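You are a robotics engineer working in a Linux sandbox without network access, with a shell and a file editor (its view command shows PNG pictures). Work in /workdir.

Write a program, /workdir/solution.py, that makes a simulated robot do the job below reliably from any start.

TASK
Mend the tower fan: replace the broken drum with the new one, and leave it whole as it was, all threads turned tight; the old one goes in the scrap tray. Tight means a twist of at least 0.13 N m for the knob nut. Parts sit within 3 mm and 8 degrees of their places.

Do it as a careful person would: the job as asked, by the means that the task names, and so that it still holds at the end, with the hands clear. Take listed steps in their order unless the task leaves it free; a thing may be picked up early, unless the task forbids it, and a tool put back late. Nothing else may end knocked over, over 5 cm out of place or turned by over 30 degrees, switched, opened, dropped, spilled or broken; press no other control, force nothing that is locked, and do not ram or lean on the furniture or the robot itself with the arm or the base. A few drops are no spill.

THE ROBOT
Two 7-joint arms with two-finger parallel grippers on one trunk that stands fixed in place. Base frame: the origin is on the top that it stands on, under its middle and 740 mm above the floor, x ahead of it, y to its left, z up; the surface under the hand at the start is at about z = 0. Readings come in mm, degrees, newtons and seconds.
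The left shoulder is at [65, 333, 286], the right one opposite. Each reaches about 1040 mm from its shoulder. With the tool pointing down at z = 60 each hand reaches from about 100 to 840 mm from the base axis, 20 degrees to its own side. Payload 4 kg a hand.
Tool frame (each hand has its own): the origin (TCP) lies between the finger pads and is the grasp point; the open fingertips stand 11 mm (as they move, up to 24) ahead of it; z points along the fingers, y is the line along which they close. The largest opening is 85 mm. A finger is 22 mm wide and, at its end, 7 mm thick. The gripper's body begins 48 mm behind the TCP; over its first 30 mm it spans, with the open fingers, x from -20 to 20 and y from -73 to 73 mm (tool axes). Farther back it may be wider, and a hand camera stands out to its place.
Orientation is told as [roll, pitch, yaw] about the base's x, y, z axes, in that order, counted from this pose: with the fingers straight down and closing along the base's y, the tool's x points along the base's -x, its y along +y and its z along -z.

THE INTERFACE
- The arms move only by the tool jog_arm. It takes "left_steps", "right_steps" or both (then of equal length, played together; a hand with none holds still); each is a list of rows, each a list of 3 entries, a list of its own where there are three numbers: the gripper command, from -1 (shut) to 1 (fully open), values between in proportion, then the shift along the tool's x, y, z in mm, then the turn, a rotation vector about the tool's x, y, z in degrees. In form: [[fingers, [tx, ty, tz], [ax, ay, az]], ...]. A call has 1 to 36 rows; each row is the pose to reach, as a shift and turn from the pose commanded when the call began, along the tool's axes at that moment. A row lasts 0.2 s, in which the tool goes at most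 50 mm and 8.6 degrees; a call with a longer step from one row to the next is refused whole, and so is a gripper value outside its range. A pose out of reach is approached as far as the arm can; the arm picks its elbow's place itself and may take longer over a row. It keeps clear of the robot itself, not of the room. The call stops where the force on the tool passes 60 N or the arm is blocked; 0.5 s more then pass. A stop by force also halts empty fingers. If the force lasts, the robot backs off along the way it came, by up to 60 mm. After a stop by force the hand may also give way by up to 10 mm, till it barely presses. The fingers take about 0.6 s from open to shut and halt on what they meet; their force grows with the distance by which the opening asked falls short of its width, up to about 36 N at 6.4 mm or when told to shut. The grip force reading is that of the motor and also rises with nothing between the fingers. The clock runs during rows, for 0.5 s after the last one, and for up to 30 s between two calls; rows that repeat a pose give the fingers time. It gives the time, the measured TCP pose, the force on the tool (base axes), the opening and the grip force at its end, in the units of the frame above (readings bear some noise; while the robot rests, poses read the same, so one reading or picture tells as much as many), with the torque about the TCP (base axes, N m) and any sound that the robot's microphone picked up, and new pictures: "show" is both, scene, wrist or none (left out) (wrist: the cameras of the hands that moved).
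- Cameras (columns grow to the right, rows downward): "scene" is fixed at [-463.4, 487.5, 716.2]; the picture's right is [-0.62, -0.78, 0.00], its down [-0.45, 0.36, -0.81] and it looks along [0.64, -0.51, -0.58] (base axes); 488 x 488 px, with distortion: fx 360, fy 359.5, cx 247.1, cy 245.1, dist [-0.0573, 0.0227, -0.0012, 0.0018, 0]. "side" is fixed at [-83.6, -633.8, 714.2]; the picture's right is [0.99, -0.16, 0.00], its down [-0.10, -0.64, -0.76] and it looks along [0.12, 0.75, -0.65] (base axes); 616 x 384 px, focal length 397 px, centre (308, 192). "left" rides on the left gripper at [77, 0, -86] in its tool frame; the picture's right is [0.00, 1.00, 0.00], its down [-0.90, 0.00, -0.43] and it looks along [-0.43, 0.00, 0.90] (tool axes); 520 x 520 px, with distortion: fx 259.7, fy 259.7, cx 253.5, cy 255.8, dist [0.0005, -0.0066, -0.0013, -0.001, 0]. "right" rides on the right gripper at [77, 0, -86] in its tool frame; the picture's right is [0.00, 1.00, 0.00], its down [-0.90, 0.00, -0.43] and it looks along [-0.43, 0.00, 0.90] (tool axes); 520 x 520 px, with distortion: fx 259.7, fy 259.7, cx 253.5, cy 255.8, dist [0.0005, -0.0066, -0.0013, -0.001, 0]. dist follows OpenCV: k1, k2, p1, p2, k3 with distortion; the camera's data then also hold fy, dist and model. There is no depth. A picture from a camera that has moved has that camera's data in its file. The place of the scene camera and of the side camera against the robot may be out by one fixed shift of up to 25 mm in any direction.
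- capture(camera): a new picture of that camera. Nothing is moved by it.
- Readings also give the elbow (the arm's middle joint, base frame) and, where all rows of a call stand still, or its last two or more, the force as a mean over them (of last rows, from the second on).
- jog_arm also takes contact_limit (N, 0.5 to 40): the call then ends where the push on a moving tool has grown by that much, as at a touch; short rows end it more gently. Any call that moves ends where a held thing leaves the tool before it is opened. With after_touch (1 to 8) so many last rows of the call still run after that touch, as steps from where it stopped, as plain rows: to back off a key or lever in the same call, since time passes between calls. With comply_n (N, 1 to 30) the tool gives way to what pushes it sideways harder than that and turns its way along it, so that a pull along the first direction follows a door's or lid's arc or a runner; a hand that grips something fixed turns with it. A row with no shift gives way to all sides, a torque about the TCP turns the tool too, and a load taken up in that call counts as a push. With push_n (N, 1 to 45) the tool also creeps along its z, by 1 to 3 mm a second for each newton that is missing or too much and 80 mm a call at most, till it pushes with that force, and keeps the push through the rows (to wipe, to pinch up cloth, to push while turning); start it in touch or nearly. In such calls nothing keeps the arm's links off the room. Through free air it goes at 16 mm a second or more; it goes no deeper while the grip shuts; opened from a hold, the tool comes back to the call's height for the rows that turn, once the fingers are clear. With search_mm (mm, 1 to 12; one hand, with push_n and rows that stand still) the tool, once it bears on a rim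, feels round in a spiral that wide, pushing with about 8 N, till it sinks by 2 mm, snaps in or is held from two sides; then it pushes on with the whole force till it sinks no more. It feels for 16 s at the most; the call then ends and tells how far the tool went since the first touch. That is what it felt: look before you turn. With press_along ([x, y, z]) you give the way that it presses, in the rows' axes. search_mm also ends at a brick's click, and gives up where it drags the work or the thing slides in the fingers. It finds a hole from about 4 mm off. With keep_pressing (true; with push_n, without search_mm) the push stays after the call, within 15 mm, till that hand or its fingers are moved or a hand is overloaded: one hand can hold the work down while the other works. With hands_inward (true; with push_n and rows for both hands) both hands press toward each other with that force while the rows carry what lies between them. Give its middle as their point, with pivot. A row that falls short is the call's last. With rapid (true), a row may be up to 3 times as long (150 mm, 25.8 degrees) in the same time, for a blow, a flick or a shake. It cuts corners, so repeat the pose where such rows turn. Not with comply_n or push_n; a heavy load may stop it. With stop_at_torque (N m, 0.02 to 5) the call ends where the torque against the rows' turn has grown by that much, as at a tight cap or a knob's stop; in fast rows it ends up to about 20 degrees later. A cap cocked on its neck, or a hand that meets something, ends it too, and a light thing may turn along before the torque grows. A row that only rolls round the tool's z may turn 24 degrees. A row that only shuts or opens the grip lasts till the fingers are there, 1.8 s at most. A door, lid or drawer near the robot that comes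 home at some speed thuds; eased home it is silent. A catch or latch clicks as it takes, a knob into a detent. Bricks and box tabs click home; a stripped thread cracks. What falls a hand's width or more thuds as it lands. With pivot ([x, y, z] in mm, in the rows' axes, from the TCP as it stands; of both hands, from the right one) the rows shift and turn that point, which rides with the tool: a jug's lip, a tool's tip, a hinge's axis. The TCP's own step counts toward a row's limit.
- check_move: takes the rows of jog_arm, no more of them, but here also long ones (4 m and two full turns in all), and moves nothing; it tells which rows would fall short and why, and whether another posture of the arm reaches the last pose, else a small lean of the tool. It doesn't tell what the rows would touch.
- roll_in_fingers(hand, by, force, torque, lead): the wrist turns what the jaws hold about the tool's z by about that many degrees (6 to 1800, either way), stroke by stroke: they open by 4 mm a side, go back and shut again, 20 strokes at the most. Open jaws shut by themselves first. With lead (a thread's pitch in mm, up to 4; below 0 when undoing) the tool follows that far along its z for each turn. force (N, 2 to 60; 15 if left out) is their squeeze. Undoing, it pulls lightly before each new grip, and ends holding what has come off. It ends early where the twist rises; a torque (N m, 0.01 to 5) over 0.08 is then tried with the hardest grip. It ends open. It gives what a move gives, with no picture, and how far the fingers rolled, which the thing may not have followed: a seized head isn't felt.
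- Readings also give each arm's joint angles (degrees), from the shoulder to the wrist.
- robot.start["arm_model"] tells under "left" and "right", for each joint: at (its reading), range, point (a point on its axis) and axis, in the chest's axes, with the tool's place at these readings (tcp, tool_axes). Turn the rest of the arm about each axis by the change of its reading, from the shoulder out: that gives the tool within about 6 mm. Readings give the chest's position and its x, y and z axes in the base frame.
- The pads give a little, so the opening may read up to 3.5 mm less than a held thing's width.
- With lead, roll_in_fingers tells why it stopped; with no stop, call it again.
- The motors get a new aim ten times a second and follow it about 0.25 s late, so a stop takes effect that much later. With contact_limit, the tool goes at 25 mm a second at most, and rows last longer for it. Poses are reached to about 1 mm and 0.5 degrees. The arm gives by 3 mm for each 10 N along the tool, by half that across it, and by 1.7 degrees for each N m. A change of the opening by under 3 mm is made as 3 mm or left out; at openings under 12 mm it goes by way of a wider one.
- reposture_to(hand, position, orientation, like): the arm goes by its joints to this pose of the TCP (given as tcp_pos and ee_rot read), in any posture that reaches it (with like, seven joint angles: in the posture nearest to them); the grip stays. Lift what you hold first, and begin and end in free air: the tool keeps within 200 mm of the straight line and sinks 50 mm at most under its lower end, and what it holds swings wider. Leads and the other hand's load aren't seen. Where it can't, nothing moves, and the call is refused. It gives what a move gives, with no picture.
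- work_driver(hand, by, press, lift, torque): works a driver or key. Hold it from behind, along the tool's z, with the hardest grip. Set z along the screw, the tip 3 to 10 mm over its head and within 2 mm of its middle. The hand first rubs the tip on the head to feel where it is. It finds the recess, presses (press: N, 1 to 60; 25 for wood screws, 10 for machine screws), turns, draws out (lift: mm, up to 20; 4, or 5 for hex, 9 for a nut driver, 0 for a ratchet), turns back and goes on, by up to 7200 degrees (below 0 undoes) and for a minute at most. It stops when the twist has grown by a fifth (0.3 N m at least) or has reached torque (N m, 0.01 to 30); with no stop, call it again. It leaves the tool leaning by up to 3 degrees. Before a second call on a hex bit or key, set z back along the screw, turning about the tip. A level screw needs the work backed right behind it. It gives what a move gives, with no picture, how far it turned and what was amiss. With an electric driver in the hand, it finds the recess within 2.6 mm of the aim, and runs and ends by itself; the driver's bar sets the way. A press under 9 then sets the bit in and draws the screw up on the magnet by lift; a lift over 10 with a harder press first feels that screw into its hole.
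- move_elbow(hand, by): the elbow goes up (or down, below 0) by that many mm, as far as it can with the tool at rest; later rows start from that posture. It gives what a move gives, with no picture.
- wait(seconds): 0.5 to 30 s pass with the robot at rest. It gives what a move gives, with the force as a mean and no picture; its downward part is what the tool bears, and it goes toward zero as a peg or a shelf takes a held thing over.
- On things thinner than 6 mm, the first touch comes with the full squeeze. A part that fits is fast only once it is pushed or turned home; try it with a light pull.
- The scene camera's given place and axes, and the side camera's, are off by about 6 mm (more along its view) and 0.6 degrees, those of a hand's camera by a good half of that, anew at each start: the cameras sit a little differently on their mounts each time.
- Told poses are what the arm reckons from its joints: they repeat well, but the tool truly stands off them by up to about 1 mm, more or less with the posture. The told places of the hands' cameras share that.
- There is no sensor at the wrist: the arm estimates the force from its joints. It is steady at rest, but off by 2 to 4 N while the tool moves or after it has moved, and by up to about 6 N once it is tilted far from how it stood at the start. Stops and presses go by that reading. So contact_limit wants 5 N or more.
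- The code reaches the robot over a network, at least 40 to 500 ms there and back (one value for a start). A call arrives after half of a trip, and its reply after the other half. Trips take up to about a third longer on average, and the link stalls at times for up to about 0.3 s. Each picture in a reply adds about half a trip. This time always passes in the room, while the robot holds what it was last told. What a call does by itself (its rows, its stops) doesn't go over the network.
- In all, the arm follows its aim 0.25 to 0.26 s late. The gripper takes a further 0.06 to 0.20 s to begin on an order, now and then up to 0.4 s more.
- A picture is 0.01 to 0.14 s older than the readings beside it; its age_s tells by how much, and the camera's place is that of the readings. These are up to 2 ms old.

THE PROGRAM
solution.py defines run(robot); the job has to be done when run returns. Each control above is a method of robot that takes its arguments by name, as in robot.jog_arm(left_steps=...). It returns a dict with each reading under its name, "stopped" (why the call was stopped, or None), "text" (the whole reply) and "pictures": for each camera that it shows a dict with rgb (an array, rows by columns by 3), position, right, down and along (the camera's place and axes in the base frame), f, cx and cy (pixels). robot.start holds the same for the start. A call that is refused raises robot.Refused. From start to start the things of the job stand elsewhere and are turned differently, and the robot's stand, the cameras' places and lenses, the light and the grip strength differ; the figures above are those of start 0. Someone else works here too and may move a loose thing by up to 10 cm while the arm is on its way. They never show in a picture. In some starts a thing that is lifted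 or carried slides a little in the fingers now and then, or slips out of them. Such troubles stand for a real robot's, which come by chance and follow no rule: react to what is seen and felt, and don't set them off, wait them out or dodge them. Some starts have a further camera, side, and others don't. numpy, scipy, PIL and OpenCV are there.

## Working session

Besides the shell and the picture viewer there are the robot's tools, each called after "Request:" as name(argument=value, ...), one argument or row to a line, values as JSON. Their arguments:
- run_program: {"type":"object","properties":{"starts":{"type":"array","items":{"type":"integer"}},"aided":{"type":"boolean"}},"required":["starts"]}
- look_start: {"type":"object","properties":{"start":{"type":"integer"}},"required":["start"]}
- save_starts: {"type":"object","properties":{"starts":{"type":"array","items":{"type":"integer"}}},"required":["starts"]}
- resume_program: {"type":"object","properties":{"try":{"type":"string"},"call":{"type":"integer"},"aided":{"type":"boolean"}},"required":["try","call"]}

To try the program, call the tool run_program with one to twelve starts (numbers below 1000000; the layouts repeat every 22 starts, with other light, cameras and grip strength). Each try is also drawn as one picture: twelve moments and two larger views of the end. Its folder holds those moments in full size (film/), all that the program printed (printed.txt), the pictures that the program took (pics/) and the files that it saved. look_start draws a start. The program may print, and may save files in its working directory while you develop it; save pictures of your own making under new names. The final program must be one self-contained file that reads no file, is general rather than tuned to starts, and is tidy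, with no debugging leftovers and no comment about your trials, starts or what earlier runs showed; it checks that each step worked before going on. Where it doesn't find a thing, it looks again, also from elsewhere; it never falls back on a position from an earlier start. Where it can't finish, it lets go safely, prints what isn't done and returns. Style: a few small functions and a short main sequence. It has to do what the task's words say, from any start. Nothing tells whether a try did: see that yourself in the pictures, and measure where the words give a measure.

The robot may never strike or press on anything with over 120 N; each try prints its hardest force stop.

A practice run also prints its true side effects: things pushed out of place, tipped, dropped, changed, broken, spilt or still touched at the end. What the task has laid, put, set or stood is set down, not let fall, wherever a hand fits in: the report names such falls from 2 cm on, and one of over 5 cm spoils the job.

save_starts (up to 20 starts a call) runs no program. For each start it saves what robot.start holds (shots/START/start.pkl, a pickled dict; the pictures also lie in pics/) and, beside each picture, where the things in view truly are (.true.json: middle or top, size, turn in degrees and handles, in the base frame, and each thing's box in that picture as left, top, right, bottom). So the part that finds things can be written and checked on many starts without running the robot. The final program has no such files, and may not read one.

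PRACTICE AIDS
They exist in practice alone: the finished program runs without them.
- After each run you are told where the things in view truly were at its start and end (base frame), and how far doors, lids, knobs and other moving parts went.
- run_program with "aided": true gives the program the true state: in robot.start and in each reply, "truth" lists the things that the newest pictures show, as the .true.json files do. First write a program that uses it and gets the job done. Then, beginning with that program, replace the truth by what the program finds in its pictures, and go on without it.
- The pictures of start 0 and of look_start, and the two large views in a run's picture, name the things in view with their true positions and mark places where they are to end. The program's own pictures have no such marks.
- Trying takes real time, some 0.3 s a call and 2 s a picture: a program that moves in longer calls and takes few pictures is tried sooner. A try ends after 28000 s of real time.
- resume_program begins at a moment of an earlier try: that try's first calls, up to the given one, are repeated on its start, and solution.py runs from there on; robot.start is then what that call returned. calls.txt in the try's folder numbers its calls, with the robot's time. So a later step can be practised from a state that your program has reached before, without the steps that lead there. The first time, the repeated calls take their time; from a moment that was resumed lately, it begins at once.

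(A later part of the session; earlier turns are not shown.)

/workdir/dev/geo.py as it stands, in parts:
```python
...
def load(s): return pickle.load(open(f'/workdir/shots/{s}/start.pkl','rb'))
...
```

```bash
cd /workdir; sed -n '/> unscrew/,$p' runs/016_start1/log.txt | cut -c1-250; tail -30 runs/016_start3/log.txt | cut -c1-250
```

```text
  41.5 #26 > unscrew
  41.5 #26 = route right 1 rows to [65.0, 463.0, 235.0, -155.0, 0.0] maxcost 0.0 cpu 0.3
  43.7 #28    jog_ r 1  ([0.1, -3.5, -15.0], [0.0, 0.0, 0.0]) -> [253.6, 90.5, 234.6] [0.0, -0.1, 90.0] F [1.3, 1.0, -0.6] Tz 0.02 w 85.2 q [89, 27, 36, 90, -17, 69, -140]  
  45.0 #29    move r 0 {'by': 250}  -> [253.9, 90.5, 234.6] [0.0, 0.0, 90.0] F [0.2, 0.5, 0.1] Tz 0.05 w 85.2 q [82, 25, 25, 90, -11, 68, -145]  ['right hand out of reach, approached as far as the arm can: row 1']
  45.0 #29 > approach right knob nut 
  45.0 #29 = route right 1 rows to [65.0, 463.0, 235.0, -155.0, 0.0] maxcost 0.0 cpu 0.7
  47.3 #31    jog_ r 1  ([0.0, -0.1, -0.9], [0.0, 0.0, 0.0]) -> [253.7, 90.4, 235.6] [0.0, 0.0, 90.0] F [0.5, 0.1, 0.0] Tz 0.06 w 56.0 q [82, 25, 25, 90, -11, 68, -145]  
  47.3 #32    capture right
  47.3 #32    fit [('fan', '[254.0, 90.7, 0.0] y97.2 t0.0', 0.72)]
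  47.3 #32 = sight fan True [254.0, 90.7, 0.0] y97.2 t0.0 TRUE [254.0, 89.0] z0.0 y-174.0 t0 cpu 0.0
  48.4 #33    jog_ r 1  ([-0.3, -0.3, 25.1], [0.0, 0.0, 0.0]) -> [254.3, 90.6, 210.5] [0.1, 0.0, 89.5] F [1.2, 0.6, -0.5] Tz 0.04 w 56.0 q [82, 27, 25, 92, -12, 64, -144]  
  50.9 #34    jog_ r 9 {'contact_limit': 8} ([-0.0, 0.2, 41.0], [0.0, 0.0, -0.0]) -> [253.9, 90.0, 169.3] [-0.2, 0.2, 89.9] F [1.3, 0.3, -1.1] Tz -0.05 w 56.0 q [81, 30, 24, 96, -13, 57, -143]  
  51.8 #35    jog_ r 1  ([-0.7, -0.1, 3.8], [-0.0, -0.0, 0.0]) -> [254.8, 90.8, 165.5] [0.2, -0.1, 89.8] F [1.7, 1.7, -0.8] Tz 0.07 w 56.5 q [80, 30, 23, 96, -14, 57, -142]  
  52.7 #36    jog_ r 1  ([0.2, 0.8, 0.0], [0.0, 0.0, -0.0]) -> [252.8, 90.8, 165.8] [-0.2, 0.2, 89.9] F [2.5, 1.6, -1.2] Tz 0.06 w 56.5 q [81, 30, 24, 96, -14, 57, -143]  
  53.6 #37    jog_ r 1  ([0.1, -1.2, 0.3], [-0.0, -0.0, 0.0]) -> [254.6, 90.7, 165.6] [0.2, -0.1, 89.8] F [2.7, 1.1, -0.8] Tz 0.12 w 56.5 q [80, 30, 23, 96, -14, 57, -142]  
  54.9 #38    jog_ r 1  ([0.0, 0.0, 0.0], [0.0, 0.0, 0.0]) -> [254.1, 90.7, 165.8] [0.2, -0.1, 89.9] F [1.2, 0.9, -0.6] Tz 0.05 w 31.5 q [80, 30, 23, 96, -14, 57, -142]  
  63.7 #39    jog_ r 24 {'push_n': 9} ([0.0, 0.0, -0.0], [0.0, 0.0, -310.0]) -> [255.6, 90.6, 166.0] [0.1, -0.3, 40.1] F [0.7, -4.2, 9.3] Tz 0.08 w 31.5 q [31, 42, -58, 94, 38, 65, 122]  
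  64.6 #40    jog_ r 1  ([-0.0, 0.0, -3.3], [0.0, -0.0, 0.0]) -> [255.6, 90.5, 166.0] [0.1, -0.3, 40.0] F [1.8, -0.8, 3.0] Tz 0.14 w 31.5 q [31, 42, -58, 94, 39, 65, 121]  
  66.3 #41    jog_ r 1  ([0.0, 0.0, 0.0], [0.0, 0.0, 0.0]) -> [255.5, 90.5, 166.0] [-0.1, -0.4, 40.1] F [1.2, 0.0, -1.5] Tz 0.09 w 46.0 q [31, 42, -57, 94, 39, 65, 121]  
  71.9 #42    jog_ r 24  ([0.0, 0.0, -0.4], [0.0, 0.0, 310.0]) -> [254.3, 90.6, 164.0] [0.1, -0.2, 89.8] F [0.6, 1.6, -1.2] Tz 0.11 w 46.0 q [80, 30, 22, 96, -13, 56, -143]  
  72.8 #43    jog_ r 1  ([-0.1, 0.3, -2.4], [0.0, 0.0, -0.0]) -> [254.6, 91.0, 166.9] [0.1, -0.2, 90.0] F [0.6, 1.9, -2.0] Tz 0.1 w 46.0 q [80, 30, 22, 96, -13, 57, -143]  
  74.6 #44    jog_ r 1  ([0.0, 0.0, 0.0], [0.0, 0.0, 0.0]) -> [254.2, 91.2, 166.9] [-0.3, 0.0, 90.0] F [0.4, 2.0, -1.7] Tz 0.04 w 32.0 q [80, 30, 22, 96, -13, 57, -144]  
  83.4 #45    jog_ r 24 {'push_n': 9} ([0.0, 0.0, -0.0], [0.0, 0.0, -310.0]) -> [256.5, 91.6, 167.4] [0.0, -0.5, 39.7] F [2.8, -0.7, 8.7] Tz -0.04 w 32.0 q [31, 42, -58, 94, 39, 66, 121]  
  84.3 #46    jog_ r 1  ([-0.0, 0.0, -3.2], [0.0, 0.0, -0.0]) -> [256.4, 91.6, 167.4] [0.0, -0.5, 39.7] F [2.9, 0.7, 2.9] Tz -0.03 w 32.0 q [31, 42, -58, 94, 39, 66, 121]  
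  86.0 #47    jog_ r 1  ([0.0, 0.0, 0.0], [0.0, 0.0, 0.0]) -> [256.6, 91.6, 167.4] [0.1, -0.4, 39.8] F [0.5, 0.4, -0.7] Tz -0.02 w 46.0 q [31, 42, -58, 94, 39, 66, 121]  
  91.4 #48    jog_ r 24  ([0.0, 0.0, 0.2], [0.0, 0.0, 310.0]) -> [254.3, 90.7, 165.8] [-0.2, 0.0, 89.7] F [0.9, -0.1, -0.6] Tz 0.04 w 46.0 q [80, 30, 22, 96, -13, 56, -144]  
  92.3 #49    jog_ r 1  ([0.0, 0.3, -1.4], [-0.0, -0.0, -0.0]) -> [254.5, 90.6, 166.6] [-0.2, 0.0, 90.0] F [1.2, 0.0, -0.1] Tz 0.04 w 46.0 q [80, 30, 22, 96, -12, 56, -144]  
  93.6 #50    jog_ r 1  ([0.0, 0.0, 0.0], [0.0, 0.0, 0.0]) -> [254.6, 91.1, 167.0] [-0.1, 0.3, 89.9] F [3.8, 0.6, -0.3] Tz 0.05 w 32.0 q [80, 30, 22, 96, -12, 57, -144]  
 102.5 #51    jog_ r 24 {'push_n': 9} ([0.0, 0.0, -0.0], [0.0, 0.0, -310.0]) -> [255.2, 91.3, 166.9] [0.0, -0.1, 40.2] F [4.9, -0.2, 7.9] Tz 0.13 w 32.0 q [30, 43, -59, 94, 40, 66, 121]  
 103.3 #52    jog_ r 1  ([-0.0, 0.0, -3.0], [0.0, -0.0, 0.0]) -> [255.1, 91.3, 167.0] [-0.1, 0.0, 40.3] F [5.1, 1.5, 3.9] Tz 0.16 w 32.0 q [31, 43, -59, 94, 40, 67, 121]  
 105.0 #53    jog_ r 1  ([0.0, 0.0, 0.0], [0.0, 0.0, 0.0]) -> [254.8, 91.3, 167.0] [-0.3, 0.0, 40.3] F [0.9, 1.5, 0.3] Tz 0.13 w 46.0 q [31, 43, -59, 94, 40, 67, 121]  
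 110.6 #54    jog_ r 24  ([0.0, 0.0, -1.1], [0.0, 0.0, 310.0]) -> [254.2, 91.0, 166.5] [0.2, -0.1, 89.4] F [0.7, 1.1, -0.4] Tz 0.02 w 46.0 q [79, 30, 21, 96, -12, 57, -144]  
 111.5 #55    jog_ r 1  ([0.3, 0.2, -1.6], [0.0, 0.0, -0.0]) -> [253.5, 90.3, 168.3] [-0.2, 0.2, 90.0] F [0.4, 1.6, -1.3] Tz 0.0 w 46.0 q [79, 30, 21, 96, -12, 57, -144]  
 112.9 #56    jog_ r 1  ([0.0, 0.0, 0.0], [0.0, 0.0, 0.0]) -> [254.3, 90.1, 168.5] [-0.3, 0.3, 90.0] F [2.8, 1.2, 0.0] Tz -0.04 w 31.5 q [79, 30, 21, 96, -12, 57, -144]  
 121.8 #57    jog_ r 24 {'push_n': 9} ([0.0, 0.0, -0.0], [0.0, 0.0, -310.0]) -> [254.3, 90.7, 168.6] [0.0, -0.3, 40.0] F [4.8, -1.8, 8.6] Tz 0.03 w 31.5 q [30, 43, -59, 94, 40, 66, 120]  
 122.7 #58    jog_ r 1  ([-0.0, 0.0, -3.1], [-0.0, 0.0, -0.0]) -> [254.3, 90.7, 168.7] [0.1, -0.2, 40.0] F [5.1, -0.3, 2.5] Tz 0.04 w 31.5 q [30, 43, -59, 94, 40, 66, 120]  
 124.2 #59    jog_ r 1  ([0.0, 0.0, 0.0], [0.0, 0.0, 0.0]) -> [254.1, 90.6, 168.6] [0.2, -0.2, 40.1] F [2.5, -0.7, -0.8] Tz 0.05 w 45.5 q [30, 43, -60, 94, 40, 66, 120]  
 129.6 #60    jog_ r 24  ([0.0, 0.0, -0.3], [0.0, 0.0, 310.0]) -> [253.7, 90.2, 166.4] [0.0, -0.1, 89.8] F [0.4, 0.0, -1.5] Tz 0.11 w 45.5 q [79, 30, 20, 96, -12, 56, -144]  
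 130.9 #61    jog_ r 1  ([-0.5, -0.3, -2.5], [-0.0, 0.0, -0.0]) -> [254.0, 91.2, 169.1] [-0.1, 0.3, 90.0] F [0.9, 0.2, -1.3] Tz 0.06 w 45.5 q [79, 30, 21, 96, -12, 57, -145]  
 132.2 #62    jog_ r 1  ([0.0, 0.0, 0.0], [0.0, 0.0, 0.0]) -> [254.3, 91.4, 169.6] [-0.1, 0.2, 90.0] F [3.0, 0.6, -0.8] Tz 0.06 w 31.5 q [79, 30, 21, 95, -12, 57, -145]  
 141.1 #63    jog_ r 24 {'push_n': 9} ([0.0, 0.0, -0.0], [0.0, 0.0, -310.0]) -> [254.9, 91.6, 169.8] [-0.2, -0.1, 40.0] F [3.1, 1.3, 8.6] Tz 0.1 w 31.5 q [31, 43, -59, 94, 40, 67, 120]  
 142.0 #64    jog_ r 1  ([-0.0, -0.0, -3.1], [0.0, -0.0, -0.0]) -> [254.8, 91.6, 169.8] [-0.4, -0.1, 40.0] F [3.6, 3.7, 2.1] Tz 0.09 w 31.5 q [31, 43, -59, 93, 40, 67, 120]  
 143.5 #65    jog_ r 1  ([0.0, 0.0, 0.0], [0.0, 0.0, 0.0]) -> [254.7, 91.6, 169.8] [-0.5, -0.1, 40.0] F [1.6, 2.1, -1.6] Tz 0.14 w 45.5 q [31, 43, -59, 93, 40, 67, 120]  
 149.1 #66    jog_ r 24  ([0.0, 0.0, -0.0], [0.0, 0.0, 310.0]) -> [254.4, 91.2, 168.6] [0.2, 0.3, 89.9] F [1.6, -1.7, 0.7] Tz 0.11 w 45.5 q [79, 30, 20, 95, -12, 57, -144]  
 150.0 #67    jog_ r 1  ([0.6, 0.4, -1.2], [0.0, -0.0, 0.0]) -> [253.6, 90.1, 169.4] [-0.1, 0.0, 90.0] F [1.2, -1.0, 0.7] Tz 0.15 w 45.5 q [79, 29, 20, 96, -12, 57, -144]  
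 151.3 #68    jog_ r 1  ([0.0, 0.0, 0.0], [0.0, 0.0, 0.0]) -> [254.1, 90.1, 169.6] [-0.2, -0.1, 90.0] F [3.6, -1.7, 1.4] Tz 0.11 w 32.0 q [79, 29, 20, 96, -12, 57, -144]  
 160.1 #69    jog_ r 24 {'push_n': 9} ([0.0, 0.0, -0.0], [0.0, 0.0, -310.0]) -> [253.7, 90.7, 169.7] [-0.3, -0.5, 39.8] F [2.3, -5.1, 8.6] Tz 0.04 w 32.0 q [31, 42, -59, 94, 40, 67, 120]  
 161.0 #70    jog_ r 1  ([-0.0, -0.0, -3.1], [0.0, -0.0, 0.0]) -> [253.7, 90.7, 169.7] [-0.3, -0.5, 39.8] F [2.5, -3.1, 2.3] Tz 0.07 w 32.0 q [31, 42, -59, 94, 40, 67, 120]  
 162.5 #71    jog_ r 1  ([0.0, 0.0, 0.0], [0.0, 0.0, 0.0]) -> [253.6, 90.8, 169.7] [-0.2, -0.4, 39.8] F [1.2, -2.0, -2.0] Tz 0.07 w 45.5 q [30, 42, -60, 94, 40, 67, 120]  
 168.0 #72    jog_ r 24  ([0.0, 0.0, -1.0], [0.0, 0.0, 310.0]) -> [254.0, 90.4, 168.9] [-0.2, 0.1, 89.9] F [-0.1, -1.5, -0.2] Tz 0.04 w 45.5 q [79, 29, 20, 96, -11, 57, -145]  
 168.9 #73    jog_ r 1  ([-0.2, -0.0, -1.8], [-0.0, -0.0, 0.0]) -> [254.0, 90.7, 170.7] [-0.1, 0.1, 90.2] F [0.6, -0.8, -0.3] Tz 0.05 w 45.5 q [79, 29, 20, 96, -11, 57, -145]  
 170.2 #74    jog_ r 1  ([0.0, 0.0, 0.0], [0.0, 0.0, 0.0]) -> [254.6, 90.7, 170.8] [-0.1, 0.1, 90.2] F [1.9, -0.7, -0.2] Tz 0.07 w 32.0 q [79, 29, 20, 96, -11, 57, -145]  
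 179.1 #75    jog_ r 24 {'push_n': 9} ([0.0, 0.0, -0.0], [0.0, 0.0, -310.0]) -> [253.8, 91.3, 171.2] [0.3, -0.6, 39.9] F [0.8, -0.6, 8.2] Tz 0.01 w 32.0 q [30, 42, -60, 94, 40, 66, 120]  
 179.9 #76    jog_ r 1  ([-0.0, 0.0, -3.0], [0.0, 0.0, -0.0]) -> [253.4, 91.2, 171.2] [0.3, -0.5, 39.9] F [0.8, 0.1, 3.3] Tz -0.01 w 32.0 q [30, 42, -60, 94, 40, 66, 120]  
 181.0 #77    jog_ r 1  ([0.0, 0.0, 0.0], [0.0, 0.0, 0.0]) -> [253.9, 90.0, 168.4] [0.2, 0.0, 39.9] F [-0.1, -0.5, -0.9] Tz 0.1 w 45.5 q [30, 43, -60, 94, 40, 67, 120]  
 181.0 #77 Traceback (most recent call last):
  File "solution.py", line 1047, in run
    try: _run(_Proxy(robot))
         ~~~~^^^^^^^^^^^^^^^
  File "solution.py", line 981, in run
    job.unscrew()
    ~~~~~~~~~~~^^
  File "solution.py", line 1027, in g
    try: r=f(s,*a,**k)
           ~^^^^^^^^^^
  File "solution.py", line 938, in unscrew
    self.swing_back(arm, low, height)
    ~~~~~~~~~~~~~~~^^^^^^^^^^^^^^^^^^
  File "solution.py", line 917, in swing_back
    arm.jog(arm.roll_rows(heading - now, rise=height + self.knob.grip - arm.pose[2, 3]))
    ~~~~~~~^^^^^^^^^^^^^^^^^^^^^^^^^^^^^^^^^^^^^^^^^^^^^^^^^^^^^^^^^^^^^^^^^^^^^^^^^^^^^
  File "solution.py", line 320, in jog
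    return self.read(self.robot.jog_arm(**{f"{self.name}_steps": rows}, show="none", **options))
                     ~~~~~~~~~~~~~~~~~~^^^^^^^^^^^^^^^^^^^^^^^^^^^^^^^^^^^^^^^^^^^^^^^^^^^^^^^^
  File "solution.py", line 1010, in g
    r=f(**k); _T['n']+=1; _T['t']=r.get('time',_T['t'])
           ~~~~~~~~~~~~^^
Refused: row 1 steps farther than a row can; nothing moved

 181.0 #77 END real 495 cpu 12
         ~~~~^^^^^^^^^^^^^^^
  File "solution.py", line 978, in run
    job.find(thing, job.room.first_views)
    ~~~~~~~~^^^^^^^^^^^^^^^^^^^^^^^^^^^^^
  File "solution.py", line 1027, in g
    try: r=f(s,*a,**k)
           ~^^^^^^^^^^
  File "solution.py", line 645, in find
    view = self.look_over(guess[:3, 3])
  File "solution.py", line 629, in look_over
    self.room.go(arms[which], poses[best])
    ~~~~~~~~~~~~^^^^^^^^^^^^^^^^^^^^^^^^^^
  File "solution.py", line 534, in go
    self.travel(arm, target, then)
    ~~~~~~~~~~~^^^^^^^^^^^^^^^^^^^
  File "solution.py", line 519, in travel
    stopped = arm.jog(arm.rows(leg))
  File "solution.py", line 320, in jog
    return self.read(self.robot.jog_arm(**{f"{self.name}_steps": rows}, show="none", **options))
                     ~~~~~~~~~~~~~~~~~~^^^^^^^^^^^^^^^^^^^^^^^^^^^^^^^^^^^^^^^^^^^^^^^^^^^^^^^^
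  File "solution.py", line 1010, in g
    r=f(**k); _T['n']+=1; _T['t']=r.get('time',_T['t'])
           ~~~~~~~~~~~~^^
Refused: row 4 steps farther than a row can; nothing moved

   0.0 #1 END real 5 cpu 3
```

```bash
cd /workdir; for s in 0 13; do echo == $s; grep -v "jog_\|capture" runs/016_start$s/log.txt | cut -c1-230 | sed -n '/choose_worker/,$p' | grep -v "= route.* 1 rows"; done; tail -32 runs/016_start0/log.txt | grep jog_ | cut -c1-220
```

```text
== 0
  23.8 #14 = choose_worker right [-80.0, 230.0] cpu 0.0
  23.8 #14 = route right 6 rows to [75.0, 411.0, 280.0, 155.0, 0.0] maxcost 0.0 cpu 0.6
  27.3 #17    fit [('fan', '[164.1, 71.0, 0.0] y27.7 t0.0', 0.7)]
  27.3 #17 = sight fan True [164.1, 71.0, 0.0] y-152.3 t0.0 TRUE [159.0, 67.0] z0.0 y-62.0 t0 cpu 0.0
  27.3 #17 = route right 14 rows to [75.0, 414.0, 220.0, 51.0, 0.0] maxcost 0.0 cpu 0.8
  32.3 #20    fit [('fan', '[163.5, 61.1, 0.0] y-152.3 t0.0', 0.73)]
  32.3 #20 = sight fan True [163.5, 61.1, 0.0] y-152.3 t0.0 TRUE [159.0, 67.0] z0.0 y-62.0 t0 cpu 0.1
  32.3 #20 = route right 14 rows to [75.0, 405.0, 280.0, -52.0, 0.0] maxcost 0.0 cpu 0.3
  36.8 #23    fit [('fan', '[153.8, 64.3, 0.0] y-152.8 t0.0', 0.72)]
  36.8 #23 = sight fan True [153.8, 64.3, 0.0] y-152.8 t0.0 TRUE [159.0, 67.0] z0.0 y-62.0 t0 cpu 0.1
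  36.8 #23 = route right 14 rows to [77.0, 405.0, 220.0, -157.0, 0.0] maxcost 0.0 cpu 0.5
  42.9 #26    move r 0 {'by': 250}  -> [154.3, 65.0, 219.4] [0.0, -0.1, 99.8] F [-0.1, 1.3, -0.9] Tz 0.0 w 85.3 q [102, 20, 34, 102, -13, 62, -143]  ['right hand out of reach, approached as far as the arm can: row 1']
  42.9 #27    fit [('fan', '[159.6, 73.0, 0.0] y-152.4 t0.0', 0.66)]
  42.9 #27 = sight fan True [159.6, 73.0, 0.0] y-152.4 t0.0 TRUE [159.0, 67.0] z0.0 y-62.0 t0 cpu 0.1
  42.9 #27    fit [('fan', '[159.9, 66.5, 0.0] y-153.0 t0.0', 0.73), ('top plate', '[160.0, 66.8, 124.0] y-152.4 t0.0', 0.99)]
  42.9 #27 = calibrate [2.3, -4.4, -4.6] [0.1, -0.41, 0.46] [159.9, 66.5, 0.0] y-153.0 t0.0 TRUE [159.0, 67.0] z0.0 y-62.0 t0 cpu 3.3
  42.9 #27 > unscrew
  45.8 #29 > approach right knob nut 
  47.8 #32    fit [('fan', '[160.2, 66.5, 0.0] y-153.0 t0.0', 0.72)]
  47.8 #32 = sight fan True [160.2, 66.5, 0.0] y-153.0 t0.0 TRUE [159.0, 67.0] z0.0 y-62.0 t0 cpu 0.0
 193.8 #74 > lift_out right knob nut
 194.9 #76    fit [('knob nut', '[161.9, 67.8, 165.2] y-153.0 t0.1', 0.8)]
 194.9 #76 = measure_in_hand knob nut [161.9, 67.8, 165.2] y-153.0 t0.1 inhand [-2.3, -0.5, 29.5] y23.3 t0.2 TRUE [160.0, 67.0] z168.0 y-102.0 t0 cpu 0.1
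 194.9 #76 > hold_over right on_bench
 194.9 #76 = route right 7 rows to [92.0, 454.0, 79.0, 122.0, 0.0] maxcost 0.5 cpu 0.3
 203.3 #79    move r 0 {'by': 250}  -> [47.8, 123.7, 78.5] [-0.1, -0.1, 33.3] F [-0.7, 0.4, 0.0] Tz 0.1 w 32.1 q [84, 37, -11, 103, 10, 42, 113]  ['right hand out of reach, approached as far as the arm can: row 1']
 203.3 #80    fit [('knob nut', '[50.2, 124.4, 50.2] y-170.0 t0.3', 0.75)]
 203.3 #80 = measure_in_hand knob nut [50.2, 124.4, 50.2] y-170.0 t0.3 inhand [-2.3, -0.7, 28.4] y23.3 t0.2 TRUE [48.0, 124.0] z52.0 y-119.0 t0 cpu 0.0
 203.3 #80 > set_down right 
 209.8 #85    fit [('knob nut', '[48.3, 124.5, 0.0] y-170.0 t0.0', 0.93)]
 209.8 #85 = sight knob nut True [48.3, 124.5, 0.0] y-170.0 t0.0 TRUE [48.0, 125.0] z0.0 y-119.0 t0 cpu 0.0
 209.8 #85 > bring top plate on_bench
 209.8 #85 = plan top plate cost 0.8 right [0.0, 0.0, 25.0] y10.0 t0.0 cpu 0.5
 209.8 #85 > approach right top plate 
 209.8 #85 = route right 6 rows to [76.0, 409.0, 219.0, 141.0, 0.0] maxcost 0.0 cpu 0.3
 213.3 #88    fit [('fan', '[161.7, 67.4, 0.0] y-153.3 t0.0', 0.72)]
 213.3 #88 = sight fan True [161.7, 67.4, 0.0] y-153.3 t0.0 TRUE [161.0, 68.0] z0.0 y-63.0 t0 cpu 0.0
 220.9 #93 > lift_out right top plate
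 222.3 #95    fit [('top plate', '[161.4, 67.2, 165.6] y-153.3 t0.0', 0.82)]
 222.3 #95 = measure_in_hand top plate [161.4, 67.2, 165.6] y-153.3 t0.0 inhand [0.2, -0.7, 25.6] y10.3 t0.3 TRUE [161.0, 68.0] z165.0 y-62.0 t0 cpu 0.1
 222.3 #95 > hold_over right on_bench
 222.3 #95 ! TROUBLE in hold_over the hand can't set the top plate down there
 222.3 #95 ! TROUBLE in bring the hand can't set the top plate down there
 222.3 #95 END real 615 cpu 21
== 13
  16.4 #14 = choose_worker left [-220.7, 89.3] cpu 0.1
  16.4 #14 = route left 26 rows to [-66.0, 637.0, 280.0, 155.0, 0.0] maxcost 0.1 cpu 0.5
  26.4 #18    move l 0 {'by': 250}  -> [322.6, -250.8, 280.6] [-0.2, -0.1, -90.7] F [-0.4, -0.9, -0.8] Tz -0.04 w 85.3 q [69, 50, 12, 33, -9, 97, -152]  ['left hand out of reach, approached as far as the arm can: row 1']
  26.4 #19    fit [('fan', '[321.5, -245.5, 0.0] y62.2 t0.0', 0.69)]
  26.4 #19 = sight fan True [321.5, -245.5, 0.0] y62.2 t0.0 TRUE [321.0, -248.0] z0.0 y-28.0 t0 cpu 0.1
  26.4 #19 = route left 14 rows to [-66.0, 632.0, 220.0, 52.0, 0.0] maxcost 0.3 cpu 0.4
  30.5 #22    fit [('fan', '[324.5, -247.4, 0.0] y62.1 t0.0', 0.72)]
  30.5 #22 = sight fan True [324.5, -247.4, 0.0] y62.1 t0.0 TRUE [321.0, -248.0] z0.0 y-28.0 t0 cpu 0.1
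  30.5 #22 = route left 14 rows to [-65.0, 635.0, 280.0, -52.0, 0.0] maxcost 0.0 cpu 0.4
  34.6 #25    fit [('fan', '[321.8, -250.4, 0.0] y62.1 t0.0', 0.76)]
  34.6 #25 = sight fan True [321.8, -250.4, 0.0] y-117.9 t0.0 TRUE [321.0, -248.0] z0.0 y-28.0 t0 cpu 0.1
  34.6 #25 = route left 14 rows to [-66.0, 637.0, 220.0, -155.0, 0.0] maxcost 0.0 cpu 0.7
  41.2 #28    move l 0 {'by': 250}  -> [321.4, -250.0, 220.8] [-0.1, 0.0, -40.4] F [1.7, -0.6, -1.0] Tz 0.05 w 85.3 q [64, 50, -3, 45, 3, 85, 154]  ['left hand out of reach, approached as far as the arm can: row 1']
  41.2 #29    fit [('fan', '[320.3, -247.5, 0.0] y-117.9 t0.0', 0.71)]
  41.2 #29 = sight fan True [320.3, -247.5, 0.0] y-117.9 t0.0 TRUE [321.0, -248.0] z0.0 y-28.0 t0 cpu 0.1
  41.2 #29    fit [('fan', '[322.2, -247.9, 0.0] y-117.8 t0.0', 0.72), ('top plate', '[322.2, -248.1, 124.0] y-117.9 t0.0', 0.94)]
  41.2 #29 = calibrate [1.5, 1.8, 0.4] [-0.04, -0.08, -0.1] [322.2, -247.9, 0.0] y-117.8 t0.0 TRUE [321.0, -248.0] z0.0 y-28.0 t0 cpu 3.1
  41.2 #29 > unscrew
  43.2 #31 > approach left knob nut 
  44.7 #34    fit [('fan', '[322.5, -247.9, 0.0] y-117.7 t0.0', 0.7)]
  44.7 #34 = sight fan True [322.5, -247.9, 0.0] y-117.7 t0.0 TRUE [321.0, -248.0] z0.0 y-28.0 t0 cpu 0.0
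 191.7 #82 > lift_out left knob nut
 192.7 #84    fit [('knob nut', '[323.2, -250.1, 163.2] y-117.6 t0.4', 0.68)]
 192.7 #84 = measure_in_hand knob nut [323.2, -250.1, 163.2] y-117.6 t0.4 inhand [-1.9, 0.2, 28.8] y-152.9 t0.1 TRUE [323.0, -250.0] z164.0 y-66.0 t1 cpu 0.1
 192.7 #84 > hold_over left on_bench
 192.7 #84 = route left 7 rows to [-62.0, 513.0, 79.0, 149.0, -0.0] maxcost 0.2 cpu 0.3
 200.0 #87    fit [('knob nut', '[299.2, -125.5, 49.5] y-119.9 t0.5', 0.69)]
 200.0 #87 = measure_in_hand knob nut [299.2, -125.5, 49.5] y-119.9 t0.5 inhand [-1.8, 0.1, 29.8] y-152.9 t0.1 TRUE [299.0, -125.0] z51.0 y-69.0 t0 cpu 0.0
 200.0 #87 > set_down left 
 205.7 #92    fit [('knob nut', '[300.4, -124.6, 0.0] y-120.0 t0.0', 0.59)]
 205.7 #92 = sight knob nut True [300.4, -124.6, 0.0] y-120.0 t0.0 TRUE [300.0, -126.0] z0.0 y-69.0 t0 cpu 0.0
 205.7 #92 > bring top plate on_bench
 205.7 #92 = plan top plate cost 0.8 left [0.0, 0.0, 25.0] y-170.0 t0.0 cpu 0.5
 205.7 #92 > approach left top plate 
 205.7 #92 = route left 6 rows to [-66.0, 635.0, 219.0, 138.0, 0.0] maxcost 0.0 cpu 0.3
 208.7 #95    fit [('fan', '[322.5, -250.2, 0.0] y-115.0 t0.0', 0.72)]
 208.7 #95 = sight fan True [322.5, -250.2, 0.0] y-115.0 t0.0 TRUE [321.0, -251.0] z0.0 y-25.0 t0 cpu 0.1
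 214.5 #99 > lift_out left top plate
 215.7 #101    fit [('top plate', '[322.8, -250.2, 164.4] y-114.9 t0.1', 0.44)]
 215.7 #101 = measure_in_hand top plate [322.8, -250.2, 164.4] y-114.9 t0.1 inhand [-0.8, 0.4, 27.2] y-172.7 t0.1 TRUE [322.0, -250.0] z166.0 y-25.0 t0 cpu 0.1
 215.7 #101 > hold_over left on_bench
 215.7 #101 ! TROUBLE in hold_over the hand can't set the top plate down there
 215.7 #101 ! TROUBLE in bring the hand can't set the top plate down there
 215.7 #101 END real 603 cpu 20
 204.8 #81    jog_ r 1  ([-0.2, 0.5, 15.1], [-0.0, 0.0, -0.0]) -> [47.7, 124.0, 62.8] [0.2, 0.2, 33.3] F [-0.4, -0.3, -0.9] Tz 0.11 w 31.6 q [84, 39, -11, 103, 10, 39, 113]  
 207.1 #82    jog_ r 8 {'contact_limit': 6} ([-0.3, 0.1, 38.4], [0.0, -0.0, -0.0]) -> [47.5, 124.8, 26.1] [0.2, 0.1, 33.3] F [0.0, 0.1, 2.8] Tz 0.07 w 31.6 q [85, 43, -10, 104, 12, 34, 111]  
 208.4 #83    jog_ r 1  ([0.0, 0.0, 0.0], [0.0, 0.0, 0.0]) -> [47.5, 124.7, 24.8] [0.2, 0.2, 33.3] F [0.6, 1.1, 0.0] Tz 0.09 w 55.6 q [85, 43, -10, 104, 12, 34, 111]  
 209.8 #84    jog_ r 3  ([0.0, -0.0, -70.0], [0.0, 0.0, -0.0]) -> [48.0, 124.1, 95.5] [0.2, 0.2, 33.3] F [0.2, 1.0, -0.6] Tz 0.13 w 55.6 q [84, 35, -11, 102, 9, 44, 114]  
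 213.3 #87    jog_ r 6  ([-61.7, -109.3, -124.1], [0.0, -0.0, -4.0]) -> [159.7, 65.9, 219.4] [0.0, -0.1, 37.1] F [-0.3, 0.4, -1.3] Tz 0.08 w 82.5 q [65, 20, -14, 101, 5, 60, 136]  
 214.6 #89    jog_ r 1  ([-2.5, -0.1, 25.4], [0.0, 0.0, 0.0]) -> [162.7, 68.4, 193.6] [-0.1, 0.0, 37.1] F [-0.2, 0.9, 1.0] Tz 0.1 w 82.5 q [65, 22, -14, 102, 6, 56, 135]  
 217.2 #90    jog_ r 9 {'contact_limit': 8} ([1.4, -0.2, 40.6], [-0.0, 0.0, 0.0]) -> [160.8, 67.5, 152.4] [-0.1, 0.0, 37.1] F [0.4, 0.7, -0.5] Tz 0.1 w 82.5 q [67, 25, -12, 106, 7, 49, 135]  
 218.1 #91    jog_ r 1  ([-0.7, -0.7, 3.4], [-0.0, 0.0, 0.0]) -> [161.7, 67.1, 149.8] [-0.1, -0.1, 36.6] F [0.3, 0.5, 0.4] Tz 0.11 w 82.5 q [67, 25, -12, 107, 7, 49, 134]  
 219.1 #92    jog_ r 1  ([-0.2, 0.2, 0.8], [-0.0, 0.0, -0.0]) -> [161.8, 66.8, 149.1] [0.3, 0.0, 37.0] F [0.0, 0.9, 0.0] Tz 0.15 w 82.5 q [66, 25, -12, 107, 7, 48, 135]  
 220.9 #93    jog_ r 1  ([0.0, 0.0, 0.0], [0.0, 0.0, 0.0]) -> [161.7, 67.2, 149.4] [0.3, -0.1, 37.0] F [-0.3, 0.6, -0.5] Tz 0.16 w 57.3 q [66, 25, -12, 107, 7, 48, 135]  
 222.3 #94    jog_ r 3  ([-0.1, 0.2, -42.0], [0.0, 0.0, 0.0]) -> [161.2, 67.8, 191.2] [0.3, -0.1, 37.0] F [-0.7, 0.2, -0.3] Tz -0.02 w 57.3 q [65, 22, -14, 103, 6, 56, 136]  
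```

```bash
cd /workdir; cat dev/geo.py; cat dev/t3.py; python3 -c "
import json;print(json.dumps(json.load(open('shots/0/pics/000_scene.true.json')))[:2500])" 2>/dev/null || ls shots/0 shots/0/pics
```

```text
import numpy as np,cv2,pickle,json
from scipy.spatial.transform import Rotation as Rot
def load(s): return pickle.load(open(f'/workdir/shots/{s}/start.pkl','rb'))
def truth(s):
    T={}
    for c in ('scene','side','left','right'):
        try:
            for t in json.load(open(f'/workdir/shots/{s}/pics/000_{c}.true.json'))['things']:
                if 'top' in t: t=dict(t,centre=t['top'],size=[150,120,28],foot_top_z=[0,28])
                T[t['name']]=t
        except FileNotFoundError: pass
    return T
def proj(p,X):
    X=np.asarray(X,float); R=np.array([p['right'],p['down'],p['along']]); Y=(X-p['position'])@R.T
    x,y=Y[...,0]/Y[...,2],Y[...,1]/Y[...,2]; k1,k2,p1,p2,k3=p.get('dist',np.zeros(5)); r=x*x+y*y; g=1+k1*r+k2*r*r
    return np.stack([p['f']*(x*g+2*p1*x*y+p2*(r+2*x*x))+p['cx'],p.get('fy',p['f'])*(y*g+p1*(r+2*y*y)+2*p2*x*y)+p['cy']],-1),Y[...,2]
def ortho(p,z=0,ext=(-600,800,-1000,1000),res=4):
    xs=np.arange(ext[1],ext[0],-res); ys=np.arange(ext[3],ext[2],-res)
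    X=np.stack([*np.meshgrid(xs,ys,indexing='ij'),np.full((len(xs),len(ys)),z)],-1)
    uv,d=proj(p,X); R=np.array([p['right'],p['down'],p['along']]); Y=(X-p['position'])@R.T
    uv[(d<=0)|(np.hypot(Y[...,0],Y[...,1])>1.5*d)]=-10
    return cv2.remap(p['rgb'],uv[...,0].astype('f4'),uv[...,1].astype('f4'),cv2.INTER_LINEAR)
# offline: first guesses + planning with true poses
import sys,time; sys.path.insert(0,'dev'); import geo
exec(open('dev/sol.py').read()); np.set_printoptions(precision=1,suppress=True,linewidth=200)
class R: pass
ims=[]
for s in map(int,sys.argv[1:]):
    r=R(); r.start=geo.load(s); T=geo.truth(s); t0=time.time(); job=Job(r); room=job.room; out=''
    for thing,n in((job.tray,'scrap tray'),(job.new,'drum'),(job.fan,'tower fan foot')):
        class Stop(Exception): pass
        G=[]
        def lo(p):
            G.append(p)
            if norm(p[:2]-T[n]['centre'][:2])<100: raise Stop
            return room.first_views[0]
        job.look_over=lo; job.sight=lambda *a:False
        try: job.find(thing,room.first_views)
        except Stop: out+=' %s: try %d off %d'%(thing.name,len(G),norm(G[-1][:2]-T[n]['centre'][:2]))
        except Trouble: out+=' %s: NONE'%thing.name
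    print(s,out,'%.1f s'%(time.time()-t0))
    im=np.dstack([room.bench.indoors*90,(room.bench.room>0)*80+room.bench.bare*150,(room.bench.room>0)*60]).astype('u1')
    for n,t in T.items():
        if 'centre' in t: cv2.polylines(im,[np.int32(cv2.boxPoints(((t['centre'][0]/10+120,t['centre'][1]/10+120),(t['size'][0]/10,t['size'][1]/10),t['yaw'])))],True,(255,255,255))
    for a in room.arms: cv2.line(im,tuple(np.int32(a.shoulder[:2]/10+120).tolist()),tuple(np.int32(a.pose[:2,3]/10+120).tolist()),(0,0,255))
    im=cv2.resize(im.transpose(1,0,2)[::-1,::-1],None,fx=1.3,fy=1.3); cv2.putText(im,str(s),(3,14),0,.5,(0,255,255)); ims.append(im)
while len(ims)%6: ims.append(ims[0]*0)
cv2.imwrite('pics/m.png',np.vstack([np.hstack(ims[i:i+6]) for i in range(0,len(ims),6)]))
{"time_s": 0.0, "things": [{"name": "tower fan foot", "centre": [159.0, 67.0, 74.0], "size": [96.0, 96.0, 148.0], "yaw": -62.0, "tilt": 0, "foot_top_z": [0.0, 148.0], "box": [204, 287, 247, 315]}, {"name": "drum", "centre": [112.0, 232.0, 45.0], "size": [42.0, 42.0, 90.0], "yaw": -49.0, "tilt": 0, "foot_top_z": [0.0, 90.0], "box": [172, 308, 193, 345]}, {"name": "louvre sleeve", "centre": [159.0, 67.0, 75.0], "size": [58.0, 58.0, 106.0], "yaw": -62.0, "tilt": 0, "foot_top_z": [22.0, 128.0], "box": [213, 267, 236, 302]}, {"name": "top plate", "centre": [159.0, 67.0, 131.0], "size": [58.0, 58.0, 14.0], "yaw": -62.0, "tilt": 0, "foot_top_z": [124.0, 138.0], "box": [213, 258, 235, 273]}, {"name": "knob nut", "centre": [159.0, 67.0, 147.0], "size": [32.0, 32.0, 17.0], "yaw": -62.0, "tilt": 0, "foot_top_z": [138.0, 155.0], "box": [217, 254, 230, 266]}, {"name": "broken drum", "centre": [159.0, 67.0, 76.0], "size": [42.0, 42.0, 90.0], "yaw": -62.0, "tilt": 0, "foot_top_z": [31.0, 121.0]}, {"name": "scrap tray", "top":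 [31.0, -187.0, 4.0], "size": [138.0, 108.0], "yaw": -79.0}, {"name": "tower fan leaflet", "centre": [393.0, 262.0, 133.0], "size": [420.0, 193.0, 265.0], "yaw": -74.0, "tilt": 0, "foot_top_z": [0.0, 265.0], "box": [21, 181, 199, 347]}, {"name": "blower drum carton", "centre": [450.0, -320.0, 55.0], "size": [200.0, 150.0, 110.0], "yaw": -88.0, "tilt": 0, "foot_top_z": [0.0, 110.0], "box": [231, 179, 297, 233]}]}
```

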